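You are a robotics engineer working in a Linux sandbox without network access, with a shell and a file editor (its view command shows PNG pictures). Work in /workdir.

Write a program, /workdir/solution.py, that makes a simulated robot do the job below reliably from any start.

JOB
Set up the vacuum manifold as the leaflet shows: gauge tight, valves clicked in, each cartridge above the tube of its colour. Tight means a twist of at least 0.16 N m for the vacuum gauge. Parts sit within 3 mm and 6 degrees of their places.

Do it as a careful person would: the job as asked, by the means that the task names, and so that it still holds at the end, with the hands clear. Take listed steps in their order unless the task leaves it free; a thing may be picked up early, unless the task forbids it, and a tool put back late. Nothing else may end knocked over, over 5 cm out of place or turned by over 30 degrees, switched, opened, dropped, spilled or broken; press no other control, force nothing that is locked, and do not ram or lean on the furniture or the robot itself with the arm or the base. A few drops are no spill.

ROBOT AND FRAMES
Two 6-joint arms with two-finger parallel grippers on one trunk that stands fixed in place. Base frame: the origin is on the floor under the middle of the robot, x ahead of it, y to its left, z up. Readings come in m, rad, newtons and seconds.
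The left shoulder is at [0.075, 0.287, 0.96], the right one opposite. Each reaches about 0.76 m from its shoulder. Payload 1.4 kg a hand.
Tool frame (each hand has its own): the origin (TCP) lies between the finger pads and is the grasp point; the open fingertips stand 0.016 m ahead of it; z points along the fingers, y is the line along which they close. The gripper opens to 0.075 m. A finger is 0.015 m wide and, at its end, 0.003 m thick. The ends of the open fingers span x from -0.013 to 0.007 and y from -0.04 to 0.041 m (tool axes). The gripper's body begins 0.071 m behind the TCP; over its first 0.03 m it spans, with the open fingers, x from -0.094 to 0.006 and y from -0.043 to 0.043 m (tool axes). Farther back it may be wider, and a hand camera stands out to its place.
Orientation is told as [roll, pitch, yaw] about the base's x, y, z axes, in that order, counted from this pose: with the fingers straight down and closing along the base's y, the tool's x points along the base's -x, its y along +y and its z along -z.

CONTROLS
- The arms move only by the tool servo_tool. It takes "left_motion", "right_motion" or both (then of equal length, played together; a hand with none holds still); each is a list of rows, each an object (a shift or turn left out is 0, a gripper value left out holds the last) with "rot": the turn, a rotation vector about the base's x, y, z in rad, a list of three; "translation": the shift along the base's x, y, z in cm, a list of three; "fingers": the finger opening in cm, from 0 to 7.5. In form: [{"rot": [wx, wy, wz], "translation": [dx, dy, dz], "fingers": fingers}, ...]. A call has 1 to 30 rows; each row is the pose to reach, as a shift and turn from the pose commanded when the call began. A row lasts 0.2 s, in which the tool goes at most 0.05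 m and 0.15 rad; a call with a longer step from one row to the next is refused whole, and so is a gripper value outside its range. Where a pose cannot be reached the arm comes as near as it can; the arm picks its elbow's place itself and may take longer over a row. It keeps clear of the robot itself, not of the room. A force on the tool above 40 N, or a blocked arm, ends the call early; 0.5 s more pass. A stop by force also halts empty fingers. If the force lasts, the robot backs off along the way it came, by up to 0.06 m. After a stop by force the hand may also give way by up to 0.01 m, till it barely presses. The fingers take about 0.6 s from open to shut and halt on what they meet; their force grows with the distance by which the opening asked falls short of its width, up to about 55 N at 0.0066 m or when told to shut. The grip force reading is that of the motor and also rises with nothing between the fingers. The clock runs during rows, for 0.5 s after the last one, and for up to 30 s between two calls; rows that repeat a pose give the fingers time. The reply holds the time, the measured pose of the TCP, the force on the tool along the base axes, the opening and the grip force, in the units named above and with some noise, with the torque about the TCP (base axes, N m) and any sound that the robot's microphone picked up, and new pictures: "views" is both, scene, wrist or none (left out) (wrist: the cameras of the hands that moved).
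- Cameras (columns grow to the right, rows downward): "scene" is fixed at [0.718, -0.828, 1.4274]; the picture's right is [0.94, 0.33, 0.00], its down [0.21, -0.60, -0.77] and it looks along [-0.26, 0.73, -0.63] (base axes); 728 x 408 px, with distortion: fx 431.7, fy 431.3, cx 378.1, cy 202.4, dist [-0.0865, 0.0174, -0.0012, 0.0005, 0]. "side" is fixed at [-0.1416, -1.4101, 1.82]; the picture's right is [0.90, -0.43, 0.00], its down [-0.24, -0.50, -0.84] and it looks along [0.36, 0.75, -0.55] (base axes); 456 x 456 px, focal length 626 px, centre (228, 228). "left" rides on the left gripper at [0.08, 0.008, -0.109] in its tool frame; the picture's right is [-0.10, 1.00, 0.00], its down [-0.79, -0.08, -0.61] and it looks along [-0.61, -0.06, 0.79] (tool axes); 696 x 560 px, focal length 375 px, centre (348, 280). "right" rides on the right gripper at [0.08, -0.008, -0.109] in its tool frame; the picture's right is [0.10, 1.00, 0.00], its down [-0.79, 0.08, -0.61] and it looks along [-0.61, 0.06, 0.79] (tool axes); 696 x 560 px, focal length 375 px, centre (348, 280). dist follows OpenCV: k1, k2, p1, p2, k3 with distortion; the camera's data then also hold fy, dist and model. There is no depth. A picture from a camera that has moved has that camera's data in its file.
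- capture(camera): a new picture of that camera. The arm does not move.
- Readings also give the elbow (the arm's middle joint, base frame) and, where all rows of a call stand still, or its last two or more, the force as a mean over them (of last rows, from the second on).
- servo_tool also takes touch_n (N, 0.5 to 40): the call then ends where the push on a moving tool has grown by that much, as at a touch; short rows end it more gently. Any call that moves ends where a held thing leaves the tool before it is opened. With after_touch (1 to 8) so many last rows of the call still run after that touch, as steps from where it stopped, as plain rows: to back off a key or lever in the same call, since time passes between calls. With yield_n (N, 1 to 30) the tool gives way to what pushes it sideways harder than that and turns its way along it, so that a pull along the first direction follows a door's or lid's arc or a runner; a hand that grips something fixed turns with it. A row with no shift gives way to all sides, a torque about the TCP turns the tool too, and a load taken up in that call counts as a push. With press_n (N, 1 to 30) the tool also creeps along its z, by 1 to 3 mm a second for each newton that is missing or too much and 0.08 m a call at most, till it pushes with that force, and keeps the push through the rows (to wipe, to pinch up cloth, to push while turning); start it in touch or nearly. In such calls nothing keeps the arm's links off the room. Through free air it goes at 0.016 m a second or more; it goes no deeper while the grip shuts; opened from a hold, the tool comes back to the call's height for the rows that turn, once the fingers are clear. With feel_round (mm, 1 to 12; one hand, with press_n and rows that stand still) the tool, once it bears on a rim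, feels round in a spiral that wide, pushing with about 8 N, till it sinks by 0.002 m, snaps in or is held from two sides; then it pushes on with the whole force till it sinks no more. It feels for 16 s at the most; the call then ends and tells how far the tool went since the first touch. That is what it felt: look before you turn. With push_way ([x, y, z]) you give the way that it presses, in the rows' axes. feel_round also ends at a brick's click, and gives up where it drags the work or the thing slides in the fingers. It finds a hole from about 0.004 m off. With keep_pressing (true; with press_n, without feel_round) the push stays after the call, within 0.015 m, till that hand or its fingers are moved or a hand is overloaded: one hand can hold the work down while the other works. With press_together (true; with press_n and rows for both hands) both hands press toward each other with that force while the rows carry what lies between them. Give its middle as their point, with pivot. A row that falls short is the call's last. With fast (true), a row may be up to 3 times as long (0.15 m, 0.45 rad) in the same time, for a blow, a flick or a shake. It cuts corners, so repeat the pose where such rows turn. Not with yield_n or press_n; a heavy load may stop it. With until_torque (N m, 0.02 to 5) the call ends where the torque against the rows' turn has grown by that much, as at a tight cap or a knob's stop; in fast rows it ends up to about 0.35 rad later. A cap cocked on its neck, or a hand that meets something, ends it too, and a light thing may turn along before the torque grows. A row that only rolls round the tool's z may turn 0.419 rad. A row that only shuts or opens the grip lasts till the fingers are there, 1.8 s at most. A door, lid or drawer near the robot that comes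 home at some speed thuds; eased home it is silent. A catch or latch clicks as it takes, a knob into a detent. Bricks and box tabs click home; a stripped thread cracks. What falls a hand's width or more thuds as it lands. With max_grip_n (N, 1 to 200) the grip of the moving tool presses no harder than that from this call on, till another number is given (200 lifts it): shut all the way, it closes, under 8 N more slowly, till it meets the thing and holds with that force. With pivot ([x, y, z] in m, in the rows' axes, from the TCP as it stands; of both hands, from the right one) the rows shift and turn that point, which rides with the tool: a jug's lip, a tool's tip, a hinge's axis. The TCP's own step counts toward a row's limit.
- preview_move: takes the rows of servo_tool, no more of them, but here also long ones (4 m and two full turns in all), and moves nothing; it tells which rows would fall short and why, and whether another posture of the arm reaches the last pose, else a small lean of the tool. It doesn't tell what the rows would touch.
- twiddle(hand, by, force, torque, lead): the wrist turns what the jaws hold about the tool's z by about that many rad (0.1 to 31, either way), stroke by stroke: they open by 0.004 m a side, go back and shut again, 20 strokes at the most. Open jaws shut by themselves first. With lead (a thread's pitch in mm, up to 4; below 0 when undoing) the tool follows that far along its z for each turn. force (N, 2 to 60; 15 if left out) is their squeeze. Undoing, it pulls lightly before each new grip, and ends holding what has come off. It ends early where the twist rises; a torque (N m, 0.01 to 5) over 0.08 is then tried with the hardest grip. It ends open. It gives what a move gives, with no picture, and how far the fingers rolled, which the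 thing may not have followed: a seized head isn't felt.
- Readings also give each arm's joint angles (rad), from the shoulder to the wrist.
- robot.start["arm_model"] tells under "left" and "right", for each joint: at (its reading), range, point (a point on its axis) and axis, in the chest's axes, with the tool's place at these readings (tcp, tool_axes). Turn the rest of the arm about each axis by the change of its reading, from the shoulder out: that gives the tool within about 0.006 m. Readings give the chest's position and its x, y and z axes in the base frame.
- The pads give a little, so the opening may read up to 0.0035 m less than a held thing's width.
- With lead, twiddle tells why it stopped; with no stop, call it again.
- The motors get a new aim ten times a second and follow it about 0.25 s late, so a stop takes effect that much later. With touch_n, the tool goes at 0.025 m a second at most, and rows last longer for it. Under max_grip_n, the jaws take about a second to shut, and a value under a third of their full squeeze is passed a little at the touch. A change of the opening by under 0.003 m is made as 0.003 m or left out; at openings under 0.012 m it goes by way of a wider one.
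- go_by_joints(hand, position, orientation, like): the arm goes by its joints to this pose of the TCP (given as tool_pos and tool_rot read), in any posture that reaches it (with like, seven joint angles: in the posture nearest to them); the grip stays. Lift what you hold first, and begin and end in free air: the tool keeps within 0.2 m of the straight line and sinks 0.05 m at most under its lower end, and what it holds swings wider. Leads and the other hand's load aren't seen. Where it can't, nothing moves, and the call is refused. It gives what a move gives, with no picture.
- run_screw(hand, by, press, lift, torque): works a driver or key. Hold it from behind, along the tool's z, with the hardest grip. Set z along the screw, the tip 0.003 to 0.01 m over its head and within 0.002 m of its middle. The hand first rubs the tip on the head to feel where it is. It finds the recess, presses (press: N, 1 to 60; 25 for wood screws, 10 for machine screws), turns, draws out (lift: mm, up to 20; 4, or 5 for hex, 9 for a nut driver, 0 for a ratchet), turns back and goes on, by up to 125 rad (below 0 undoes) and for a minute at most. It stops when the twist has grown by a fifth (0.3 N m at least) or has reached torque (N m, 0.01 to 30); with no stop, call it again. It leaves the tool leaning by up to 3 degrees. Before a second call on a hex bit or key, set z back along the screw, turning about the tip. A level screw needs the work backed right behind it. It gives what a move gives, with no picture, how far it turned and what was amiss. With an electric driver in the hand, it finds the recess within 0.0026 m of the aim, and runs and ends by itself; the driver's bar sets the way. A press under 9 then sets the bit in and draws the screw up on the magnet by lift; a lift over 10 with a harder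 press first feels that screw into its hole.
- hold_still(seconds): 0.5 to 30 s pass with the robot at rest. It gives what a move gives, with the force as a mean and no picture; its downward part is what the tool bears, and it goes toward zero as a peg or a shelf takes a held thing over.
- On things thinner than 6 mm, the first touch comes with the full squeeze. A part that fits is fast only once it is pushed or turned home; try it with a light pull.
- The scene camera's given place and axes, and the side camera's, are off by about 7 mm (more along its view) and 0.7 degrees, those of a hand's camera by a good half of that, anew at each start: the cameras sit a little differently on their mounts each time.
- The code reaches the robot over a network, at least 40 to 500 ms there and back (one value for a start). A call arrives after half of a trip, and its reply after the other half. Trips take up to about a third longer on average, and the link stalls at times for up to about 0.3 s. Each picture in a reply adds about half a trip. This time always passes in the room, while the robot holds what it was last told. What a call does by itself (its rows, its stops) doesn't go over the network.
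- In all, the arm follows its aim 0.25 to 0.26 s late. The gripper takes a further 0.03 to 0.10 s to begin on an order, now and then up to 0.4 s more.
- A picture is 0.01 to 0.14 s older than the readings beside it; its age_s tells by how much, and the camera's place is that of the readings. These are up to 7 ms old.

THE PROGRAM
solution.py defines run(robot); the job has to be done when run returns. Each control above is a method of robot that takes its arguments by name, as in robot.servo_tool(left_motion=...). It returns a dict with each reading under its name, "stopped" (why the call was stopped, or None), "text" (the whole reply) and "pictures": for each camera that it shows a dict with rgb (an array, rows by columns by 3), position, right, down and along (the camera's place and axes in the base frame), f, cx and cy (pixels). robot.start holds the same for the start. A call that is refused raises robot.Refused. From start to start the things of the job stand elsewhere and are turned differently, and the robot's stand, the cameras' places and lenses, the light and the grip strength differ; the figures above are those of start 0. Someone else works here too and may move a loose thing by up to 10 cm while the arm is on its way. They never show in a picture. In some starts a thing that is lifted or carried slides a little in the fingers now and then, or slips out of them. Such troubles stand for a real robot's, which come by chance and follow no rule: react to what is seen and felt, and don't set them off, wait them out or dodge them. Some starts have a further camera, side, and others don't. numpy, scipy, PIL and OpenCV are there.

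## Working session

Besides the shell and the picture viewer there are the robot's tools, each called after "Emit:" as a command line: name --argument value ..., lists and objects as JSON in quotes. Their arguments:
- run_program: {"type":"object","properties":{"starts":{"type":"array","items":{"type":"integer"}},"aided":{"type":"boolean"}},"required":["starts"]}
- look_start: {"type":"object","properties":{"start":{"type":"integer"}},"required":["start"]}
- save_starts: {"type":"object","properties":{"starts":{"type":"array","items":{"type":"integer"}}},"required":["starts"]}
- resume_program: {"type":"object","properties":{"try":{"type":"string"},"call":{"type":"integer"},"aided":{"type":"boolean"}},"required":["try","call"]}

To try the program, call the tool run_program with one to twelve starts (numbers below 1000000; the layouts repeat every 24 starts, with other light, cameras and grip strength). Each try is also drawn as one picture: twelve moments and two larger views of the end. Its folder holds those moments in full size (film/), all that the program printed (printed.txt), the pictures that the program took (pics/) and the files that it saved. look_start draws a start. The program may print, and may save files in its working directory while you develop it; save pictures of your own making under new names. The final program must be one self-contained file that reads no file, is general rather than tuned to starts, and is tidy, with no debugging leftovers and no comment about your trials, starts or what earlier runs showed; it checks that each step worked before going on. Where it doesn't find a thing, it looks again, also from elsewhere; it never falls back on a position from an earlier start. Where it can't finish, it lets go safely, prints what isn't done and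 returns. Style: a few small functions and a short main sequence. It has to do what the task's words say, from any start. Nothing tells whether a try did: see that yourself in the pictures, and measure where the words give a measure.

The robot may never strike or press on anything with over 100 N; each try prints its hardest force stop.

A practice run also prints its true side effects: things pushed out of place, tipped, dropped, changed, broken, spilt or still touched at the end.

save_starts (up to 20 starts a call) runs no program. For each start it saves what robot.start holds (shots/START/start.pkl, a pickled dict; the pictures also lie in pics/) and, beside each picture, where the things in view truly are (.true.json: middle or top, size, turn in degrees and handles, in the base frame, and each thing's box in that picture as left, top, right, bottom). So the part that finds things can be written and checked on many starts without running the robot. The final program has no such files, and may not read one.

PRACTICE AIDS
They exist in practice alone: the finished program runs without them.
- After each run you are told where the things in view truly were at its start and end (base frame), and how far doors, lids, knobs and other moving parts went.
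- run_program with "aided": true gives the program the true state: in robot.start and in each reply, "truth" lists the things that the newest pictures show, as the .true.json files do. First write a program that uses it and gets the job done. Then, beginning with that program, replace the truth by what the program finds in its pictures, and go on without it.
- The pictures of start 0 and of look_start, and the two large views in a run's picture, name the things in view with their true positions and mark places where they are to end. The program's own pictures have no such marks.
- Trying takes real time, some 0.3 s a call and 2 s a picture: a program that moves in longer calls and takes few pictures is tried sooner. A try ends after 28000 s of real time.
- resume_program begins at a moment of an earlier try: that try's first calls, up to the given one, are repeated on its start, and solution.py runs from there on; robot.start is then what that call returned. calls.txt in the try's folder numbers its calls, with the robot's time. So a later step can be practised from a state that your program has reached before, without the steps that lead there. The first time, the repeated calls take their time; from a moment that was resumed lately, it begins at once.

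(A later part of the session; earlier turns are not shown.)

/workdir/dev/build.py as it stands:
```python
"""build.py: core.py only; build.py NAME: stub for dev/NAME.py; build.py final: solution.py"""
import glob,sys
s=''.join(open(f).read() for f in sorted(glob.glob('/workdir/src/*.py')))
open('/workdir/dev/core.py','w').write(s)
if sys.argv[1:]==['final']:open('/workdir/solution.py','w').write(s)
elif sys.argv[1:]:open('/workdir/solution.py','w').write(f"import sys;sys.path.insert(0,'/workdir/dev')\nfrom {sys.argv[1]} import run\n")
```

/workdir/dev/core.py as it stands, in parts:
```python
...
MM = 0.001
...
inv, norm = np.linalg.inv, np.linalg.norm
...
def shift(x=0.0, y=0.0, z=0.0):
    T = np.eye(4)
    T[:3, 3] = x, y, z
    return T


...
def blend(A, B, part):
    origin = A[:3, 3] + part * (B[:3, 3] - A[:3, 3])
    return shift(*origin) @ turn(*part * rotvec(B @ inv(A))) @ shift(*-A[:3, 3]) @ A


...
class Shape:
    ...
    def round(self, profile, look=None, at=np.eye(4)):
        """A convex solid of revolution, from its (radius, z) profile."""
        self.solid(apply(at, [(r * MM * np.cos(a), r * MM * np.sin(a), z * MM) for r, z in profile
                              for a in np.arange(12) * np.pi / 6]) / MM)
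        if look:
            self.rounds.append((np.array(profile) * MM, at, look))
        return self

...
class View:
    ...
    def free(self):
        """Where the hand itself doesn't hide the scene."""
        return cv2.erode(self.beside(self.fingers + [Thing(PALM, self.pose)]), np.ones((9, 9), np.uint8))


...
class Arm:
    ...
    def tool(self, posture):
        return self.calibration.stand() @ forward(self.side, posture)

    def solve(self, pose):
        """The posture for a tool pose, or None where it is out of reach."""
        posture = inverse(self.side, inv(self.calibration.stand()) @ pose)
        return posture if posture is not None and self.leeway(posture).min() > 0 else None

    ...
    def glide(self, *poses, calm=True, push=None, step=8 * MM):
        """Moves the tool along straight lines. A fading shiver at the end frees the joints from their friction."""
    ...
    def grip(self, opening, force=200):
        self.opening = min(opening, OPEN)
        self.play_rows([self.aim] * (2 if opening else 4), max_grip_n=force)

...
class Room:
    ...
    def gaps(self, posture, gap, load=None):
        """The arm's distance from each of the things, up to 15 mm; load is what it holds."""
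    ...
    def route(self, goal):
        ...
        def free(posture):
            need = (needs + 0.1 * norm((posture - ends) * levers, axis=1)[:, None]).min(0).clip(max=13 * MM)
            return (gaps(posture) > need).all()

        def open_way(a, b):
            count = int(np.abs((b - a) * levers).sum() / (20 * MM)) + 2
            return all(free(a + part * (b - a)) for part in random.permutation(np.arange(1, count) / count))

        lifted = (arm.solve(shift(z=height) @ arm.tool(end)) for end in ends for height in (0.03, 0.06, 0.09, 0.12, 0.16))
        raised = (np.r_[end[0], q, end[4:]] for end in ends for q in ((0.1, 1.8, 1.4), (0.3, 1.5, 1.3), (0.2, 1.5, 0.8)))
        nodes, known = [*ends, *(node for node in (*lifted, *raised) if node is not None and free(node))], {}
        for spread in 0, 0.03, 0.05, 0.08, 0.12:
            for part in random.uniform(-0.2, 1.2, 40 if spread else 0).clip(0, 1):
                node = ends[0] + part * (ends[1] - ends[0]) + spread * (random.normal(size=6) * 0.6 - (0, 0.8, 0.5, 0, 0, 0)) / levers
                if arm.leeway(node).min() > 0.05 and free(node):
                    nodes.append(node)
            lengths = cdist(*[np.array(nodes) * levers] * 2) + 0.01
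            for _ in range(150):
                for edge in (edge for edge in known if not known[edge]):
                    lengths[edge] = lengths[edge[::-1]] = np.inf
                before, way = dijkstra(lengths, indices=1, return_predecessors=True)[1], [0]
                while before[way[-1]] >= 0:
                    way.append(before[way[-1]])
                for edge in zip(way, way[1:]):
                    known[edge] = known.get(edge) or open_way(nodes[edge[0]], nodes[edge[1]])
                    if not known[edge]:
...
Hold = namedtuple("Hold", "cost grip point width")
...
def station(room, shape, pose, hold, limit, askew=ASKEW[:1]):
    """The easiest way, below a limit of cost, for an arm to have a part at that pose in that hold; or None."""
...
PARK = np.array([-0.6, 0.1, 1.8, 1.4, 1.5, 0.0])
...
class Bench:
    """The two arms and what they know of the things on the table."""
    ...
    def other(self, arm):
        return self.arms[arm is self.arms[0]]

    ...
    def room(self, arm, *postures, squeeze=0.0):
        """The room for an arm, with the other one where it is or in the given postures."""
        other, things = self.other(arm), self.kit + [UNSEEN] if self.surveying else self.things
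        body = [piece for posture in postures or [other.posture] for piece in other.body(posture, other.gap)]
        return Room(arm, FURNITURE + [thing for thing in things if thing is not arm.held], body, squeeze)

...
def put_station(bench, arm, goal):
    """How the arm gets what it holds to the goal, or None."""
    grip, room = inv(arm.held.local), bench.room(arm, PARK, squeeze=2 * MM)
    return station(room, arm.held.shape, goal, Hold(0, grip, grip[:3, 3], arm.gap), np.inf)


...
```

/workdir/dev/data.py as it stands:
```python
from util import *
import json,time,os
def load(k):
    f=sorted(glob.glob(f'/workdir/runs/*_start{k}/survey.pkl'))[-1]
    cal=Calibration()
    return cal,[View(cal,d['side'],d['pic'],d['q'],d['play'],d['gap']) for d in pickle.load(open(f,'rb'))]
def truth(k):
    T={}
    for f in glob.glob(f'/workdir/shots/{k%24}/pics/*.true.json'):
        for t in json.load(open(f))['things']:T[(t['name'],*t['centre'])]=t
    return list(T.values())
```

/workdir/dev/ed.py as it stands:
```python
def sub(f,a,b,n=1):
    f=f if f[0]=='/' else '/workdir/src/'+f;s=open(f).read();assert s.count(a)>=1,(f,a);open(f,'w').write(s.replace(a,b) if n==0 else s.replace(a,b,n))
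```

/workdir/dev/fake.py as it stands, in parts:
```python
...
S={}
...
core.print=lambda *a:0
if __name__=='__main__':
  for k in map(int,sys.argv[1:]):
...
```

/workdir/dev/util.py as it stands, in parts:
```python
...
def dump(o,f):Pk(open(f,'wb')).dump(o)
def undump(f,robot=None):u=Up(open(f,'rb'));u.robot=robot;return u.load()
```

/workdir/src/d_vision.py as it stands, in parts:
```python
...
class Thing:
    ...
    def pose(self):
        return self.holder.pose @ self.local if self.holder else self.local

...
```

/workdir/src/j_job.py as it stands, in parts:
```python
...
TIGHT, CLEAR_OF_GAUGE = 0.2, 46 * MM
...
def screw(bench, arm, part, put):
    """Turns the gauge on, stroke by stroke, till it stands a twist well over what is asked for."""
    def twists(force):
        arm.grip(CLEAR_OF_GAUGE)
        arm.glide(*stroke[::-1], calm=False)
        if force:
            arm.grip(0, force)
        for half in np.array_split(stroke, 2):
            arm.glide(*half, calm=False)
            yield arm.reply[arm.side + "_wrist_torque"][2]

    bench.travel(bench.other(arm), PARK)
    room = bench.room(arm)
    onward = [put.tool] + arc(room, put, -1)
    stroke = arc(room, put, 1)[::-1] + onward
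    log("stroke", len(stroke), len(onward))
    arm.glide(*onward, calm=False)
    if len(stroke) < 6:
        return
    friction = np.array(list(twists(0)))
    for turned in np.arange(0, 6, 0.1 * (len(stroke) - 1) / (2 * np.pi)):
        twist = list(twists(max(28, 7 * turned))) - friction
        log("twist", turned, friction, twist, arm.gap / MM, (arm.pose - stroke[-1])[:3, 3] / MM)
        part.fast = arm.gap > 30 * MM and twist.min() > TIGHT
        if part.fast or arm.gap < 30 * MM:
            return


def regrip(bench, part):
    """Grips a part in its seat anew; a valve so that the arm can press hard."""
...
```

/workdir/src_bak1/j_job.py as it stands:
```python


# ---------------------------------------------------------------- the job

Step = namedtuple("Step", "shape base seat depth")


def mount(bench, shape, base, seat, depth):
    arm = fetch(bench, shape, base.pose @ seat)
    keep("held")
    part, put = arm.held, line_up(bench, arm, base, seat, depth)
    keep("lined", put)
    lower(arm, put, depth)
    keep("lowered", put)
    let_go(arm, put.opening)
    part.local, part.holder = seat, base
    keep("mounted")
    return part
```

```bash
cd /workdir/dev; python3 - <<'EOF'
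from ed import sub
sub('j_job.py','''    arm.glide(*onward, calm=False)
    if len(stroke) < 6:
        return
    friction = np.array(list(twists(0)))
    for turned in np.arange(0, 6, 0.1 * (len(stroke) - 1) / (2 * np.pi)):
''','''    if len(stroke) < 6:
        return
    arm.glide(*onward, calm=False)
    friction = np.array(list(twists(0)))
    for turned in np.arange(0, 6, 0.1 * (len(stroke) - 1) / (2 * np.pi)):
''')
sub('j_job.py','''        if part.fast or arm.gap < 30 * MM:
            return
''','''        if part.fast or arm.gap < 30 * MM:
            break
    arm.grip(CLEAR_OF_GAUGE)
    arm.glide(*onward[::-1], calm=False)
''')
sub('/workdir/dev/fake.py','''if __name__''','''_t=Bench.travel
def tr(b,arm,q):
    try:_t(b,arm,q)
    except NoWay:dump((b,arm,q),f'route{S["k"]}_{S["f"]}.pkl');raise
Bench.travel=tr
if __name__''')
EOF
python3 build.py; export OMP_NUM_THREADS=1; (timeout 500 python3 fake.py 4 > /tmp/f1.txt 2>&1 & timeout 500 python3 fake.py 7 > /tmp/f2.txt 2>&1; wait); tail -n 20 /tmp/f1.txt /tmp/f2.txt
cat > rt.py <<'EOF'
from data import *
for f in sys.argv[1:]:
    b,arm,q=undump(f);room=b.room(arm);print(f,arm.side,arm.held and arm.held.shape.name,arm.gap,arm.opening)
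    print(arm.posture,arm.pose[:3,3],arm.pose[:3,2]);print(q,arm.tool(q)[:3,3],arm.tool(q)[:3,2]);print('other',b.other(arm).posture)
    for s in np.linspace(0,1,11):
        g=room.gaps(arm.posture+s*(q-arm.posture),max(arm.gap,arm.opening),arm.held)
        print('%.1f'%s,[(k,t.shape.name,round(x*1e3,1)) for k,(t,x) in enumerate(zip(room.things,g)) if x<.013])
    for e in arm.posture,q:
        for h in .015,.03,.06,.09,.12:
            p=arm.solve(shift(z=h)@arm.tool(e));print(h,p is not None and [(k,t.shape.name,round(x*1e3,1)) for k,(t,x) in enumerate(zip(room.things,room.gaps(p,max(arm.gap,arm.opening),arm.held))) if x<.013])
EOF
python3 rt.py route4_0.pkl route7_0.pkl route7_1.pkl | sed 's/np.float64//g'
```

```text
==> /tmp/f1.txt <==
4 raL0 vaR3 v taL0 tuR1 tuR0 tuR0 tuR0 tuR0 coL3 gaL0 S22/7 vaR10 vaL0F34 vaR1 vaL0F34 vaR3 vaL0F34 vaR4 vaL0F34 vaR3 v vaR4 vaL0F34 caL3 caL1 
   !!the left arm finds no free way @route<travel<tr<line_up<insert<mount
 v caL1 caR2 caR3 caR1 taR0 sim 1163 pics 140 cpu 119

==> /tmp/f2.txt <==
7 raL0 vaL2 v vaR1 v taL0 tuR0 tuR0 tuR0 tuR0 tuR0 coL1 gaL0 S30/15 vaR2 vaL0F34 vaR1 vaL0F34 vaR8 vaL0F34 vaL4 vaL0F34 vaR3 vaR0F33 caR1 caR4 caR2 caR1 caR2 taR0 sim 1113 pics 137 cpu 103
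route4_0.pkl left yellow cartridge 0.014 0
[1.055  0.888  1.37   0.615  2.0512 1.0278] [ 0.3293 -0.1072  0.7824] [ 0.5312  0.0222 -0.847 ]
[-0.0006  0.4572  1.8626  0.8261  0.6117  1.5838] [0.4024 0.1399 0.9426] [ 0.0069 -0.8193 -0.5733]
other [-0.6     0.1001  1.7999  1.4006  1.5    -0.    ]
0.0 []
0.1 [(3, 'cover', (0.2)), (5, 'tank', (8.2)), (8, 'gauge', (2.8))]
0.2 [(3, 'cover', (-6.6)), (4, 'rack', (7.3)), (5, 'tank', (-3.7)), (8, 'gauge', (-6.0))]
0.3 [(3, 'cover', (-11.9)), (4, 'rack', (-1.9)), (5, 'tank', (-4.0)), (8, 'gauge', (-3.5)), (13, 'purple tube', (11.7)), (19, 'valve', (0.0)), (21, 'valve', (6.7))]
0.4 [(3, 'cover', (-12.8)), (4, 'rack', (-4.9)), (5, 'tank', (-3.9)), (8, 'gauge', (-6.3)), (13, 'purple tube', (5.2)), (19, 'valve', (-2.9)), (21, 'valve', (0.5)), (22, 'valve', (2.7))]
0.5 [(3, 'cover', (-12.9)), (4, 'rack', (-3.0)), (5, 'tank', (-3.7)), (8, 'gauge', (-0.8)), (12, 'blue tube', (8.8)), (13, 'purple tube', (5.0)), (14, 'red cartridge', (12.7)), (19, 'valve', (-2.7)), (20, 'valve', (-0.5)), (21, 'valve', (-5.0)), (22, 'valve', (-3.0))]
0.6 [(3, 'cover', (-12.7)), (4, 'rack', (10.6)), (5, 'tank', (3.5)), (12, 'blue tube', (11.7)), (13, 'purple tube', (1.4)), (14, 'red cartridge', (-0.6)), (18, 'valve', (-3.7)), (19, 'valve', (-4.3)), (20, 'valve', (-4.0)), (21, 'valve', (-2.8)), (22, 'valve', (-1.6))]
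0.7 [(3, 'cover', (-13.0)), (5, 'tank', (10.4)), (12, 'blue tube', (3.1)), (13, 'purple tube', (10.6)), (14, 'red cartridge', (-3.9)), (18, 'valve', (-3.0)), (19, 'valve', (7.6)), (20, 'valve', (-2.5)), (21, 'valve', (-3.2)), (22, 'valve', (1.3))]
0.8 [(3, 'cover', (-7.5)), (14, 'red cartridge', (-4.1)), (18, 'valve', (-0.6)), (20, 'valve', (-1.3)), (21, 'valve', (-3.1)), (22, 'valve', (-4.5))]
0.9 [(3, 'cover', (9.8)), (14, 'red cartridge', (-1.0)), (18, 'valve', (8.2)), (20, 'valve', (8.2)), (22, 'valve', (-2.6))]
1.0 [(14, 'red cartridge', (-0.2))]
0.015 []
0.03 []
0.06 []
0.09 []
0.12 []
0.015 [(14, 'red cartridge', (-0.6))]
0.03 [(14, 'red cartridge', (-0.4))]
0.06 []
0.09 []
0.12 []Traceback (most recent call last):
  File "/workdir/dev/rt.py", line 3, in <module>
    b,arm,q=undump(f);room=b.room(arm);print(f,arm.side,arm.held and arm.held.shape.name,arm.gap,arm.opening)
            ~~~~~~^^^
  File "/workdir/dev/util.py", line 66, in undump
    def undump(f,robot=None):u=Up(open(f,'rb'));u.robot=robot;return u.load()
                                  ~~~~^^^^^^^^
FileNotFoundError: [Errno 2] No such file or directory: 'route7_0.pkl'
```

```bash
cd /workdir/dev; python3 - <<'EOF'
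from ed import sub
sub('f_room.py','''        nodes, known = [*ends, *(node for node in (*lifted, *raised) if node is not None and free(node))], {}
''','''        midway = (blend(*map(arm.tool, ends), part) for part in np.linspace(0, 1, 5))
        high = (arm.solve(shift(z=height - pose[2, 3]) @ pose) for pose in midway for height in (0.95, 1.02, 1.09))
        nodes, known = [*ends, *(node for node in (*lifted, *raised, *high) if node is not None and free(node))], {}
''')
sub('f_room.py','range(150)','range(400)')
sub('i_handling.py','''    """How the arm gets what it holds to the goal, or None."""
    grip, room = inv(arm.held.local), bench.room(arm, PARK, squeeze=2 * MM)
    return station(room, arm.held.shape, goal, Hold(0, grip, grip[:3, 3], arm.gap), np.inf)
''','''    """How the arm gets what it holds to the goal, if need be with a squeeze; or None."""
    grip = inv(arm.held.local)
    way_in = partial(station, shape=arm.held.shape, pose=goal, hold=Hold(0, grip, grip[:3, 3], arm.gap), limit=np.inf)
    return way_in(bench.room(arm, PARK)) or way_in(bench.room(arm, PARK, squeeze=2 * MM))
''')
EOF
python3 build.py job; df -h /workdir | tail -1; du -sh /workdir/runs; nproc; free -g | head -2
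cp core.py /tmp/core_snapshot.py
export OMP_NUM_THREADS=1; (nice -n 19 python3 fake.py $(seq 0 23) > /tmp/f1.txt 2>&1 &) ; (while true; do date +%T; top -b -n1 | sed -n 8,14p; sleep 240; done > /tmp/top.txt 2>&1 &) ; sleep 1
```

```text
/dev/vda        252G  5.2G   76G   7% /
1.8G	/workdir/runs
2
               total        used        free      shared  buff/cache   available
Mem:               3           0           3           0           0           3
```

Emit:
run_program --starts '[1,2,4,7]' --aided true

```text
start 1: the program ran to its end; ended at 2839 s after 1116 calls; force stops 1, the hardest at 40 N; side effects: none; picture: runs/031_start1/film.png
truly, at the start (base frame, m): collection rack middle [0.326, 0.049, 0.786], turned -83.0 degrees; manifold cover middle [0.531, 0.324, 0.765], turned -78.0 degrees; collection tube middle [0.445, -0.34, 0.783], turned -90.0 degrees; sorbent cartridge middle [0.333, -0.296, 0.748], turned 92.0 degrees; collection tube middle [0.445, -0.22, 0.783], turned -90.0 degrees; sorbent cartridge middle [0.341, -0.399, 0.748], turned -180.0 degrees; collection tube middle [0.445, -0.38, 0.783], turned -90.0 degrees; sorbent cartridge middle [0.385, -0.432, 0.748], turned -74.0 degrees; collection tube middle [0.445, -0.26, 0.783], turned -90.0 degrees; sorbent cartridge middle [0.337, -0.193, 0.748], turned 149.0 degrees; collection tube middle [0.445, -0.3, 0.783], turned -90.0 degrees; sorbent cartridge middle [0.539, -0.252, 0.748], turned 155.0 degrees; vacuum gauge middle [0.309, 0.282, 0.755], turned 52.0 degrees; flow valve middle [0.324, -0.257, 0.747], turned 0.0 degrees; flow valve middle [0.47, -0.436, 0.747], turned -118.0 degrees; flow valve middle [0.34, -0.459, 0.747], turned -138.0 degrees
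truly, at the end (base frame, m): collection rack middle [0.45, 0.001, 0.797], turned -92.0 degrees; manifold cover middle [0.452, 0.003, 0.848], turned -92.0 degrees; collection tube middle [0.453, 0.061, 0.794], turned -64.0 degrees; sorbent cartridge middle [0.454, 0.063, 0.922], turned 70.0 degrees; collection tube middle [0.451, 0.031, 0.794], turned -62.0 degrees; sorbent cartridge middle [0.453, 0.033, 0.922], turned 61.0 degrees; collection tube middle [0.451, 0.0, 0.794], turned -32.0 degrees; sorbent cartridge middle [0.452, 0.003, 0.922], turned -143.0 degrees; collection tube middle [0.45, -0.029, 0.794], turned -45.0 degrees; sorbent cartridge middle [0.451, -0.027, 0.922], turned 47.0 degrees; collection tube middle [0.448, -0.059, 0.794], turned -46.0 degrees; sorbent cartridge middle [0.45, -0.056, 0.922], turned -139.0 degrees; vacuum gauge middle [0.448, -0.107, 0.879], turned -8.0 degrees; flow valve middle [0.453, 0.033, 0.881], turned 157.0 degrees; flow valve middle [0.454, 0.063, 0.881], turned -168.0 degrees; flow valve middle [0.451, -0.027, 0.881], turned 72.0 degrees
assemble: the tank isn't where it was
assemble: the grip on the valve failed
assemble: the grip on the valve failed
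assemble: the grip on the valve failed
assemble: the grip on the valve failed
assemble: the right arm can't reach that far
assemble: the right arm was stopped: stopped in row 9 (right hand): the force on the tool passed its limit at 40 N (the readings are from after the stop); the commanded pose is now the measured one
assemble: the yellow cartridge has slipped out of the hand
assemble: the purple cartridge lies badly in the hand
assemble: the purple cartridge lies badly in the hand
push_back: the tank isn't where it was

start 2: the program ran to its end; ended at 652 s after 191 calls; force stops 0; side effects: vm rack is still touched; picture: runs/031_start2/film.png
truly, at the start (base frame, m): collection rack middle [0.343, 0.085, 0.786], turned -86.0 degrees; manifold cover middle [0.495, 0.45, 0.765], turned -152.0 degrees; collection tube middle [0.448, -0.292, 0.783], turned -73.0 degrees; sorbent cartridge middle [0.585, 0.049, 0.748], turned 58.0 degrees; collection tube middle [0.414, -0.177, 0.783], turned -73.0 degrees; sorbent cartridge middle [0.576, -0.104, 0.748], turned -170.0 degrees; collection tube middle [0.459, -0.331, 0.783], turned -73.0 degrees; sorbent cartridge middle [0.266, -0.027, 0.748], turned 2.0 degrees; collection tube middle [0.425, -0.216, 0.783], turned -73.0 degrees; sorbent cartridge middle [0.527, -0.372, 0.748], turned 151.0 degrees; collection tube middle [0.437, -0.254, 0.783], turned -73.0 degrees; sorbent cartridge middle [0.565, -0.336, 0.748], turned -150.0 degrees; vacuum gauge middle [0.365, 0.283, 0.755], turned 142.0 degrees; flow valve middle [0.272, 0.069, 0.747], turned -76.0 degrees; flow valve middle [0.583, -0.184, 0.747], turned -127.0 degrees; flow valve middle [0.336, -0.093, 0.747], turned -133.0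 degrees
truly, at the end (base frame, m): collection rack middle [0.273, 0.338, 0.94], turned -52.0 degrees; manifold cover middle [0.495, 0.45, 0.765], turned -152.0 degrees; collection tube middle [0.448, -0.292, 0.783], turned -73.0 degrees; sorbent cartridge middle [0.585, 0.049, 0.748], turned 58.0 degrees; collection tube middle [0.414, -0.177, 0.783], turned -73.0 degrees; sorbent cartridge middle [0.576, -0.104, 0.748], turned -170.0 degrees; collection tube middle [0.459, -0.331, 0.783], turned -73.0 degrees; sorbent cartridge middle [0.266, -0.027, 0.748], turned 2.0 degrees; collection tube middle [0.425, -0.216, 0.783], turned -73.0 degrees; sorbent cartridge middle [0.527, -0.372, 0.748], turned 151.0 degrees; collection tube middle [0.437, -0.254, 0.783], turned -73.0 degrees; sorbent cartridge middle [0.565, -0.336, 0.748], turned -150.0 degrees; vacuum gauge middle [0.365, 0.283, 0.755], turned 142.0 degrees; flow valve middle [0.272, 0.069, 0.747], turned -76.0 degrees; flow valve middle [0.583, -0.184, 0.747], turned -127.0 degrees; flow valve middle [0.336, -0.093, 0.747], turned -133.0 degrees
assemble: the rack doesn't go in
assemble: there is no place for the rack
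assemble: there is no place for the rack
assemble: there is no place for the rack
assemble: there is no place for the rack
assemble: there is no place for the rack
assemble: there is no place for the rack
assemble: given up
empty_hands: there is no place for the rack
empty_hands: there is no place for the rack
empty_hands: there is no place for the rack
empty_hands: there is no place for the rack
empty_hands: there is no place for the rack
empty_hands: there is no place for the rack
empty_hands: there is no place for the rack
empty_hands: given up

start 4: the program ran to its end; ended at 3257 s after 1048 calls; force stops 0; side effects: none; picture: runs/031_start4/film.png
truly, at the start (base frame, m): collection rack middle [0.355, 0.193, 0.786], turned 98.0 degrees; manifold cover middle [0.497, 0.42, 0.765], turned 171.0 degrees; collection tube middle [0.495, -0.24, 0.783], turned -90.0 degrees; sorbent cartridge middle [0.586, 0.142, 0.748], turned 149.0 degrees; collection tube middle [0.495, -0.12, 0.783], turned -90.0 degrees; sorbent cartridge middle [0.35, -0.11, 0.748], turned -88.0 degrees; collection tube middle [0.495, -0.28, 0.783], turned -90.0 degrees; sorbent cartridge middle [0.342, -0.226, 0.748], turned -52.0 degrees; collection tube middle [0.495, -0.16, 0.783], turned -90.0 degrees; sorbent cartridge middle [0.614, -0.213, 0.748], turned -101.0 degrees; collection tube middle [0.495, -0.2, 0.783], turned -90.0 degrees; sorbent cartridge middle [0.386, -0.178, 0.748], turned -176.0 degrees; vacuum gauge middle [0.563, 0.279, 0.755], turned 29.0 degrees; flow valve middle [0.506, -0.335, 0.747], turned -32.0 degrees; flow valve middle [0.344, -0.147, 0.747], turned 24.0 degrees; flow valve middle [0.557, -0.341, 0.747], turned 69.0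 degrees
truly, at the end (base frame, m): collection rack middle [0.511, 0.099, 0.797], turned 67.0 degrees; manifold cover middle [0.511, 0.1, 0.848], turned -113.0 degrees; collection tube middle [0.534, 0.154, 0.794], turned -50.0 degrees; sorbent cartridge middle [0.59, 0.14, 0.748], turned 154.0 degrees; collection tube middle [0.522, 0.126, 0.794], turned -43.0 degrees; sorbent cartridge middle [0.35, -0.11, 0.748], turned -88.0 degrees; collection tube middle [0.511, 0.098, 0.794], turned -2.0 degrees; sorbent cartridge middle [0.342, -0.226, 0.748], turned -52.0 degrees; collection tube middle [0.499, 0.071, 0.794], turned 102.0 degrees; sorbent cartridge middle [0.614, -0.213, 0.748], turned -101.0 degrees; collection tube middle [0.487, 0.043, 0.794], turned -69.0 degrees; sorbent cartridge middle [0.386, -0.178, 0.748], turned -176.0 degrees; vacuum gauge middle [0.469, -0.001, 0.879], turned 7.0 degrees; flow valve middle [0.511, 0.1, 0.881], turned 154.0 degrees; flow valve middle [0.523, 0.128, 0.881], turned 123.0 degrees; flow valve middle [0.535, 0.156, 0.881], turned -172.0 degrees
assemble: the valve lies otherwise than it seemed
assemble: the valve lies otherwise than it seemed
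assemble: the valve lies otherwise than it seemed
assemble: the valve lies otherwise than it seemed
assemble: the blue tube doesn't sit at its place
assemble: the rack isn't where it was
assemble: the grip on the valve failed
assemble: the valve lies otherwise than it seemed
assemble: the valve isn't fast
assemble: the valve isn't fast
assemble: the grip on the valve failed
assemble: the valve isn't where it was
assemble: no valve is to be seen
assemble: no valve is to be seen
assemble: given up
push_back: the tank isn't where it was

start 7: the program ran to its end; ended at 2914 s after 1029 calls; force stops 0; side effects: none; picture: runs/031_start7/film.png
truly, at the start (base frame, m): collection rack middle [0.448, 0.135, 0.786], turned -89.0 degrees; manifold cover middle [0.567, 0.406, 0.765], turned -30.0 degrees; collection tube middle [0.545, -0.24, 0.783], turned -90.0 degrees; sorbent cartridge middle [0.403, -0.27, 0.748], turned 16.0 degrees; collection tube middle [0.545, -0.12, 0.783], turned -90.0 degrees; sorbent cartridge middle [0.421, -0.209, 0.748], turned 4.0 degrees; collection tube middle [0.545, -0.28, 0.783], turned -90.0 degrees; sorbent cartridge middle [0.44, -0.221, 0.756], turned 62.0 degrees; collection tube middle [0.545, -0.16, 0.783], turned -90.0 degrees; sorbent cartridge middle [0.426, -0.348, 0.748], turned 177.0 degrees; collection tube middle [0.545, -0.2, 0.783], turned -90.0 degrees; sorbent cartridge middle [0.487, -0.343, 0.748], turned -64.0 degrees; vacuum gauge middle [0.369, 0.29, 0.755], turned 19.0 degrees; flow valve middle [0.372, -0.172, 0.747], turned -168.0 degrees; flow valve middle [0.452, -0.064, 0.747], turned 165.0 degrees; flow valve middle [0.424, -0.043, 0.747], turned 53.0 degrees
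truly, at the end (base frame, m): collection rack middle [0.562, 0.094, 0.797], turned -135.0 degrees; manifold cover middle [0.567, 0.406, 0.765], turned -30.0 degrees; collection tube middle [0.604, 0.137, 0.794], turned -75.0 degrees; sorbent cartridge middle [0.403, -0.27, 0.748], turned 16.0 degrees; collection tube middle [0.583, 0.116, 0.794], turned -42.0 degrees; sorbent cartridge middle [0.421, -0.209, 0.748], turned 4.0 degrees; collection tube middle [0.562, 0.094, 0.794], turned -104.0 degrees; sorbent cartridge middle [0.44, -0.221, 0.756], turned 62.0 degrees; collection tube middle [0.541, 0.073, 0.794], turned -103.0 degrees; sorbent cartridge middle [0.426, -0.348, 0.748], turned 177.0 degrees; collection tube middle [0.519, 0.051, 0.794], turned -150.0 degrees; sorbent cartridge middle [0.487, -0.343, 0.748], turned -64.0 degrees; vacuum gauge middle [0.369, 0.29, 0.755], turned 19.0 degrees; flow valve middle [0.372, -0.172, 0.747], turned -168.0 degrees; flow valve middle [0.452, -0.064, 0.747], turned 165.0 degrees; flow valve middle [0.403, 0.364, 0.747], turned 86.0 degrees
assemble: the tank isn't where it was
assemble: the blue tube doesn't sit at its place
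assemble: no blue tube is to be seen
assemble: no blue tube is to be seen
assemble: the purple tube doesn't sit at its place
assemble: no purple tube is to be seen
assemble: no hand gets at the purple tube
assemble: no hand gets at the purple tube
assemble: no hand gets at the purple tube
assemble: no hand gets at the purple tube
assemble: no hand gets at the purple tube
assemble: given up
push_back: the tank isn't where it was
push_back: no hand gets at the tank
push_back: no hand gets at the tank
push_back: no hand gets at the tank
push_back: no hand gets at the tank
push_back: no hand gets at the tank
push_back: no hand gets at the tank
push_back: given up
```

```bash
cd /workdir; pkill -f "top -b" ; head -30 /tmp/top.txt | cut -c1-110; cat /tmp/f1.txt
```

```text
06:55:57
 5953 agent     39  19  259556  50792  27700 R  98.6   1.2   0:00.21 python3.13
  440 root      20   0   31132  25536   5648 S   4.9   0.6   2:21.27 python3.13
    1 root      10 -10   65724  13648  10132 S   0.0   0.3   1:03.61 process_a+
    2 root      20   0       0      0      0 S   0.0   0.0   0:00.00 kthreadd
    3 root      20   0       0      0      0 S   0.0   0.0   0:00.00 pool_work+
    4 root       0 -20       0      0      0 I   0.0   0.0   0:00.00 kworker/R+
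    5 root       0 -20       0      0      0 I   0.0   0.0   0:00.00 kworker/R+
06:59:57
 5953 agent     39  19  406232  96852  51368 R  97.9   2.4   3:57.64 python3.13
 6001 agent     20   0  534988 224848  57708 R  63.7   5.5   0:03.93 python3.13
    1 root      10 -10   71072  17652  10132 S   0.0   0.4   1:04.89 process_a+
    2 root      20   0       0      0      0 S   0.0   0.0   0:00.00 kthreadd
    3 root      20   0       0      0      0 S   0.0   0.0   0:00.00 pool_work+
    4 root       0 -20       0      0      0 I   0.0   0.0   0:00.00 kworker/R+
    5 root       0 -20       0      0      0 I   0.0   0.0   0:00.00 kworker/R+
07:03:58
 5953 agent     39  19  409824 100524  51368 R  96.7   2.5   5:46.69 python3.13
    1 root      10 -10   70508  17084  10132 S   0.0   0.4   1:05.74 process_a+
    2 root      20   0       0      0      0 S   0.0   0.0   0:00.00 kthreadd
    3 root      20   0       0      0      0 S   0.0   0.0   0:00.00 pool_work+
    4 root       0 -20       0      0      0 I   0.0   0.0   0:00.00 kworker/R+
    5 root       0 -20       0      0      0 I   0.0   0.0   0:00.00 kworker/R+
    6 root       0 -20       0      0      0 I   0.0   0.0   0:00.00 kworker/R+
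07:07:58
 5953 agent     39  19  410432 101372  51368 R  98.7   2.5   9:43.27 python3.13
  440 root      20   0   31132  25536   5648 S   4.9   0.6   2:27.60 python3.13
    1 root      10 -10   71084  17684  10132 S   0.0   0.4   1:06.94 process_a+
    2 root      20   0       0      0      0 S   0.0   0.0   0:00.00 kthreadd
    3 root      20   0       0      0      0 S   0.0   0.0   0:00.00 pool_work+
0 raR0 taL0 tuR0 tuR0 tuR0 tuR0 tuR0 coL2 v coL2 gaL0 S21/6 vaL1 vaR3 v vaR4 vaL0F34 vaR3 v vaR3 vaR0F34 vaR8 v vaR3 vaL0F33 
   !!no valve is to be seen @loose<fetch<mount
 
   !!no valve is to be seen @loose<fetch<mount
 
   !!no valve is to be seen @loose<fetch<mount
 
   !!no valve is to be seen @loose<fetch<mount
 sim 793 pics 98 cpu 106
1 raL0 taL0 tuR0 tuR0 tuR0 tuR0 tuR0 coL2 gaR0 S29/14 vaR4 vaL0F34 vaR3 vaR0F33 vaR3 vaR6 vaR7 caR1 caR1 caR3 caL7 caR3 taL0 sim 992 pics 122 cpu 110
2 raL0 taR0 tuR0 tuR0 tuR0 tuR0 tuR0 coL9 gaL0 S21/6 vaL1 vaR2 vaL0F34 vaR10 vaL0F34 vaR7 vaL0F34 vaR8 vaL0F34 caR13 caR2 caR1 caR1 caR1 taR0 sim 1020 pics 128 cpu 249
3 raL0 taL0 tuR0 tuR0 tuR0 tuR0 tuR0 coL1 v coL1 gaL0 S22/7 vaR1 vaL0F34 vaR6 vaL0F34 vaR2 vaL0F34 vaR3 vaR0F33 vaR7 v vaR4 vaR0F33 caR3 v caR1 caR2 caR7 caR5 caR1 taR0 sim 1145 pics 142 cpu 194
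4 raL0 vaR3 v taL0 tuR1 tuR0 tuR0 tuR0 tuR0 coL3 gaL0 S22/7 vaR10 vaL0F34 vaR1 vaL0F34 vaR3 vaL0F34 vaR4 vaL0F34 vaR3 v vaR4 vaL0F34 caL3 caL1 
   !!the left arm finds no free way @route<travel<tr<line_up<insert<mount
 v caL1 caR2 caR3 caR1 taR0 sim 1154 pics 140 cpu 116
5 raL0 caR1 v vaL2 v taR0 tuR0 tuR0 tuR0 tuR0 tuR0 coL2 gaL0 S21/6 vaR2 vaL0F34 vaR9 vaR0F33 vaR2 vaR0F33 vaL4 vaR0F34 vaR3 v vaR3 vaR0F34 caR1 caR3 caR3 v caR3 caL4 caR4 taL0 sim 1122 pics 143 cpu 100
6 raL0 taL0 tuR1 tuL0 tuR0 tuR0 tuR0 coL3 gaL0 S25/10 vaR2 vaL0F34 vaR12 vaL0F34 vaL4 
   !!the right arm finds no free way @route<travel<tr<approach<g<grasp<take<fetch<mount
 vaR3 vaL0F34 vaL5 vaL0F34 vaR13 v vaR3 vaL0F34 caL6 caR1 caL1 caL1 caR2 taR0 sim 1118 pics 134 cpu 135
7 raL0 vaL2 v vaR1 v taL0 tuR0 tuR0 tuR0 tuR0 tuR0 coL1 gaL0 S30/15 vaR2 vaL0F34 vaR1 vaL0F34 vaR8 vaL0F34 vaL4 vaL0F34 vaR3 vaR0F33 caR1 caR4 caR2 caR1 caR2 taR0 sim 1099 pics 137 cpu 101
8 raL0 caR3 v vaR1 v taL0 tuR0 tuR0 tuR0 tuR0 tuR0 coL1 gaL0 S22/7 vaR2 vaL0F34 vaR3 vaL0F34 vaR4 vaL0F34 vaR2 vaR0F33 vaR2 v vaR5 vaR0F34 caL5 caR1 caR5 caR2 caR6 taR0 sim 1100 pics 140 cpu 110
9 raL0 caR2 v taR0 tuR0 tuR0 tuR0 tuR0 tuR0 coL2 v coL2 gaL0 S21/12 vaR7 vaL0F34 vaR5 vaR0F33 vaR2 vaR0F34 vaR2 vaR0F34 vaR1 caR2 caR1 caR9 caR1 caR1 taR0 sim 1030 pics 134 cpu 107
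10 raL0 caL2 v taL0 tuR0 tuR0 tuR0 tuR0 tuR0 coL2 gaL0 S21/6 vaL2 vaR1 vaL0F34 vaR5 vaL0F34 vaR2 vaL0F34 vaR5 vaL0F34 caR4 caR2 caR3 caL2 caR1 taR0 sim 1057 pics 131 cpu 86
11 raR0 taR0 tuR0 tuR0 tuR0 tuR0 tuR0 coL3 gaL0 S19/4 vaR8 vaR0F34 vaR2 vaR0F34 vaR2 vaR0F34 vaR4 vaR0F34 vaR3 v vaR3 vaR0F34 caR1 caR4 v caL1 
   !!the left arm finds no free way @route<travel<tr<line_up<insert<mount
 v caL2 caR3 caR3 caR1 taL0 sim 1076 pics 140 cpu 106
12 raR0 taL0 tuR0 tuR0 tuR0 tuR0 tuR0 coL1 v coL3 gaL0 S20/5 vaR2 vaL0F34 vaR2 vaL0F34 vaR7 vaR0F32 vaR7 v vaR2 vaR0F34 
   !!no hand gets at the valve @relocate<fetch<mount
 
   !!no hand gets at the valve @relocate<fetch<mount
 
   !!no hand gets at the valve @relocate<fetch<mount
 
   !!no hand gets at the valve @relocate<fetch<mount
 sim 740 pics 93 cpu 145
13 raL0 taL0 tuR0 tuL0 tuR0 tuR0 tuR0 coL2 gaL0 S22/7 vaR1 vaL0F34 vaR2 vaL0F34 vaR2 vaL0F34 vaR6 v vaR3 vaL0F34 vaR9 v vaR3 vaL0F34 caL4 caR0 caR7 caR1 caR1 taR0 sim 1096 pics 137 cpu 172
14 raR0 taR0 tuR0 tuR0 tuR0 tuR0 tuR0 coL1 gaL0 S18/3 vaR1 vaL0F34 vaR1 vaR12 vaR6 vaR0F34 vaR12 vaR0F34 caR2 caR9 v caL1 
   !!the left arm finds no free way @route<travel<tr<line_up<insert<mount
 v caL2 caR7 caR1 caR4 v caL2 taL0 sim 1090 pics 134 cpu 132
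15 raL0 taL0 tuR0 tuR0 tuR0 tuR0 tuR0 coL1 gaL0 S27/12 vaR1 vaL0F34 vaR2 vaL0F34 vaR6 vaL0F34 vaR5 vaL0F34 vaR2 vaR0F33 caL2 caR10 caR2 caR1 caR4 taR0 sim 1059 pics 131 cpu 95
16 raR0 vaL3 v taL0 tuR0 tuR0 tuR0 tuR0 tuR0 coL2 gaR0 S26/11 vaR1 vaL0F34 vaR3 vaR0F34 vaR2 vaR0F34 vaR2 vaR0F34 vaL5 vaR0F34 caR1 caR4 caR2 caR1 
   !!the right arm finds no free way @route<travel<tr<approach<g<grasp<take<fetch<mount
 caR1 caR1 taL0 sim 1064 pics 134 cpu 92
17 raR0 caR8 v vaL3 v taL0 tuR0 tuR0 tuR0 tuR0 tuR0 coL2 gaL0 S20/5 vaR1 vaL0F34 vaR2 vaL0F34 vaL7 vaL0F34 vaR3 v vaR2 vaR0F33 vaR9 v vaR3 vaR0F34 caR1 caR3 caL4 caR3 caR2 taL0 sim 1135 pics 143 cpu 131
18 raL0 vaR3 v taR0 tuR0 tuR0 tuR0 tuR0 tuR0 coL1 gaL0 S21/6 vaR2 vaL0F34 vaR7 vaL0F34 vaL2 vaR0F33 vaR1 vaL0F34 vaR2 vaL0F33 caR3 v caR1 caR1 caL1 caR3 caR1 taR0 sim 1138 pics 139 cpu 105
19 raL0 taL0 tuR0 tuR0 tuR0 tuR0 tuR0 coL3 gaL0 S27/12 vaL1 vaR2 vaL0F34 vaR2 vaL0F34 vaR5 vaL0F34 vaL3 v vaL4 vaR0F34 caR4 caR1 caR3 caR3 caR3 taR0 sim 1062 pics 133 cpu 93
20 raL0 taR0 tuR0 tuR0 tuR0 tuR0 tuR0 coL4 v coL2 gaL0 S20/5 vaR4 vaR0F31 vaL1 vaL0F34 vaL1 vaR7 vaR0F34 vaR2 v vaR2 vaR0F34 caR2 caR1 caR8 caR2 caR1 taR0 sim 1049 pics 134 cpu 98
21 raL0 taL0 tuR0 tuR0 tuR0 tuR0 tuR0 coL1 v coL9 gaL0 S26/11 vaR2 vaL0F34 vaR2 vaL0F34 vaR5 vaL0F34 vaR5 v vaR13 vaR0F33 vaR3 vaR0F33 caR1 caR4 v caR2 caR6 v caR3 caR2 caR1 taR0 sim 1131 pics 143 cpu 107
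22 raL0 vaL3 v vaR1 v taL0 tuR0 tuR0 tuR0 tuR0 tuR0 coL3 gaL0 S19/4 vaR2 vaL0F34 vaL3 vaR0F33 vaR3 vaR0F34 vaR2 v vaR4 vaL0F33 vaR20 v vaR3 vaR0F34 caR4 caR2 caR3 v caR1 caL7 caR5 taR0 sim 1163 pics 146 cpu 112
23 raL0 vaR1 v taL0 tuR0 tuR0 tuR0 tuR0 tuR0 coL2 gaL0 S22/7 vaR2 vaL0F34 vaL1 vaL0F34 vaR3 vaL0F34 vaR2 v vaR2 vaR0F33 vaL7 v vaL3 vaR0F33 caR1 caR2 v caR1 caR1 caL3 v caL2 caR2 taR0 
   !!the right arm finds no free way @route<travel<tr<observe<inspect<slide
 sim 1186 pics 144 cpu 174
```

```bash
cd /workdir; cut -c1-230 runs/031_start2/log.txt | grep -v found | head -70
```

```text
[50 113s 382s 83s] stock 24 missing ()
[50 113s 388s 86s] CHECKPOINT mount rack
[50 113s 388s 87s] plan rack left 0.35 [95 0 80] 0.082 0.13
[52 147s 418s 87s] spot 0.71 742 [3.9 -1.7 -0] [-0 -0.003 0.136]
[54 152s 423s 87s]   settle [-0.8 -1.3 -0.4]
[55 156s 425s 87s]   settle [0.179 -0.86 0.216]
[56 157s 429s 87s] grip 9.6 [0.3 -1 0.2]
[58 160s 434s 87s] in hand 9.6 0.77 802 [-0.9 0.4 1.2] [-0.2 -1.6 0]
[63 176s 464s 90s] line up 0.79 (0.64) [0.283 0.187 0.465] [0.355 -0.121 0.009] vs plan [-0.122 -0.286 0.551]
[64 180s 470s 90s]   settle [-0.2 -1.4 2]
[65 183s 475s 90s]   settle [0.161 0.659 0.516]
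[66 187s 482s 90s]   lowered 0.089 False [2.7 -3.4 94.7] [-1.1 -0.6 0]
[67 190s 488s 90s]   lowered 0.089 True [1 -3 90.9] [-0.891 -0.093 0.114]
[69 199s 503s 90s]   lowered -0.001 False [5.1 -16.3 33.9] [-6.6 -0.1 1.9]
[70 202s 508s 90s]   lowered -0.001 True [5.3 -15.6 29] [-6.1 -0 2]
[72 212s 526s 90s]   lowered 0.089 False [3 -3.8 92.9] [-0.943 -0.264 0.127]
[74 220s 545s 90s]   lowered -0.001 False [6 -14.1 33.5] [-6.2 0 2.1]
[75 223s 551s 90s]   lowered -0.001 True [5.8 -13.4 28.1] [-5.8 0.2 2.2]
[77 233s 571s 90s]   lowered 0.089 False [2 -2.1 92.5] [-0.744 -0.428 0.117]
[79 242s 587s 90s]   lowered -0.001 False [6.4 -14.8 33.4] [-6.4 -0.2 2.1]
[80 245s 593s 90s]   lowered -0.001 True [6.1 -14.8 29.7] [-6.3 -0.2 2.1]
[82 255s 614s 90s]   lowered 0.089 False [1.7 -4.4 92.4] [-0.923 -0.659 0.126]
[84 263s 633s 91s]   lowered -0.001 False [6.6 -16.4 34.1] [-6.6 -0.6 2.2]
[85 267s 639s 91s]   lowered -0.001 True [6.2 -15.8 29.2] [-6.3 -0.4 2.1]
[87 277s 660s 91s]   lowered 0.089 False [1.8 -5.8 92.9] [-0.877 -0.34 0.185]
[89 285s 678s 91s]   lowered -0.001 False [6.5 -16.4 34.8] [-6.4 -0.3 2.1]
[90 288s 685s 91s]   lowered -0.001 True [6.2 -16.1 28.6] [-6 -0.1 2.1]
[98 312s 734s 93s] line up 0.76 (0.52) [-0 0.3 2.8] [0.26 0.033 -0.327] vs plan [-0.4 -0.2 -1.2]
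[99 316s 740s 93s]   settle [0.2 -1.3 0.7]
[100 320s 745s 93s]   settle [-0.6 0.1 1.2]
[101 324s 754s 93s]   lowered 0.089 False [3 -4.1 94.7] [-1 -0.7 0]
[102 327s 758s 93s]   lowered 0.089 True [2.3 -3.8 91.3] [-0.905 -0.345 0.088]
[104 335s 773s 93s]   lowered -0.001 False [6.5 -17 35.1] [-6.6 -0.5 1.7]
[105 339s 779s 93s]   lowered -0.001 True [6.3 -16.9 31.1] [-6.4 -0.3 1.8]
[107 348s 798s 94s]   lowered 0.089 False [3.4 -5.6 93.6] [-1.1 -0.5 -0.3]
[108 351s 803s 94s]   lowered 0.089 True [2.7 -2.6 91.4] [-1.1 0 0.2]
[110 360s 819s 94s]   lowered -0.001 False [6.9 -14.4 33.7] [-6.3 -0.3 1.9]
[111 363s 824s 94s]   lowered -0.001 True [6.7 -13.8 29.3] [-6 -0.1 1.9]
[113 373s 844s 94s]   lowered 0.089 False [3 -3.8 93.7] [-1 -0.6 -0.1]
[114 376s 850s 94s]   lowered 0.089 True [2.3 -2.3 91.4] [-0.973 -0.299 0.173]
[116 385s 867s 94s]   lowered -0.001 False [7 -15.3 35.6] [-6.6 -0.5 1.8]
[117 388s 873s 94s]   lowered -0.001 True [7.4 -15.3 31.3] [-6.5 -0.4 1.9]
[119 398s 893s 94s]   lowered 0.089 False [2.1 -3.9 93.7] [-0.878 -0.786 0.167]
[120 401s 899s 94s]   lowered 0.089 True [0.7 -2.3 90.8] [-0.557 -0.278 0.245]
[122 409s 917s 94s]   lowered -0.001 False [7.8 -17.4 35.5] [-6.9 -0.8 2]
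[123 412s 922s 94s]   lowered -0.001 True [7.6 -17.1 31.6] [-6.5 -0.7 2]
[125 422s 942s 94s]   lowered 0.089 False [3.5 -5.5 93.8] [-0.931 -0.76 0.198]
[126 425s 948s 94s]   lowered 0.089 True [2.4 -4 91.4] [-0.802 -0.285 0.321]
[128 434s 965s 94s]   lowered -0.001 False [7.6 -17.1 35.6] [-6.7 -0.5 2]
[129 437s 971s 94s]   lowered -0.001 True [7.6 -16.5 30.2] [-6.2 -0.3 2]
[134 450s 998s 96s] line up 0.77 (0.5) [-1.4 1.2 1.8] [0.803 0.191 -0.063] vs plan [-0.507 -0.222 -0.55]
[135 454s 1004s 96s]   settle [0.4 -2.1 1]
[136 457s 1008s 96s]   settle [-0.129 -0.546 0.627]
[137 462s 1016s 96s]   lowered 0.089 False [0.7 0.1 97] [-0.258 -0.614 -0.017]
[138 465s 1022s 96s]   lowered 0.089 True [-0.5 1.2 94.6] [0.273 -0.271 0.067]
[140 472s 1034s 96s]   lowered 0.089 False [3.9 -4.5 94.8] [-0.982 -0.62 -0.02]
[141 475s 1039s 96s]   lowered 0.089 True [3.2 -2.3 92.1] [-0.996 -0.189 0.328]
[143 483s 1055s 96s]   lowered -0.001 False [7.4 -16.7 35] [-6.8 -0.2 1.9]
[144 486s 1060s 96s]   lowered -0.001 True [7.1 -16.2 30.7] [-6.4 -0.2 1.9]
[146 497s 1078s 96s]   lowered 0.089 False [4.1 -1.5 93.9] [-1 -0.642 0.336]
[147 500s 1083s 96s]   lowered 0.089 True [1.7 -2.1 90.7] [-0.88 -0.203 0.262]
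[149 508s 1098s 96s]   lowered -0.001 False [7.7 -16.6 36.3] [-6.9 -0.5 1.9]
[150 511s 1104s 96s]   lowered -0.001 True [7.6 -16 30.5] [-6.5 -0.4 1.9]
[152 521s 1122s 97s]   lowered 0.089 False [2.6 -4.4 93.9] [-1 -0.8 0.2]
[153 524s 1128s 97s]   lowered 0.089 True [1.8 -1.8 90.8] [-0.799 -0.375 0.383]
[155 533s 1144s 97s]   lowered -0.001 False [8.4 -17.2 35.8] [-6.8 -1 1.9]
[156 536s 1151s 97s]   lowered -0.001 True [8.2 -17.2 32] [-6.6 -0.8 2]
[158 546s 1167s 97s]   lowered 0.089 False [3.6 -6.4 93.9] [-1.1 -0.7 0.1]
[159 549s 1171s 97s]   lowered 0.089 True [1.6 -5.7 90.6] [-0.953 -0.167 0.235]
[161 557s 1184s 97s]   lowered -0.001 False [8.2 -17.3 35.9] [-6.7 -0.7 1.9]
```

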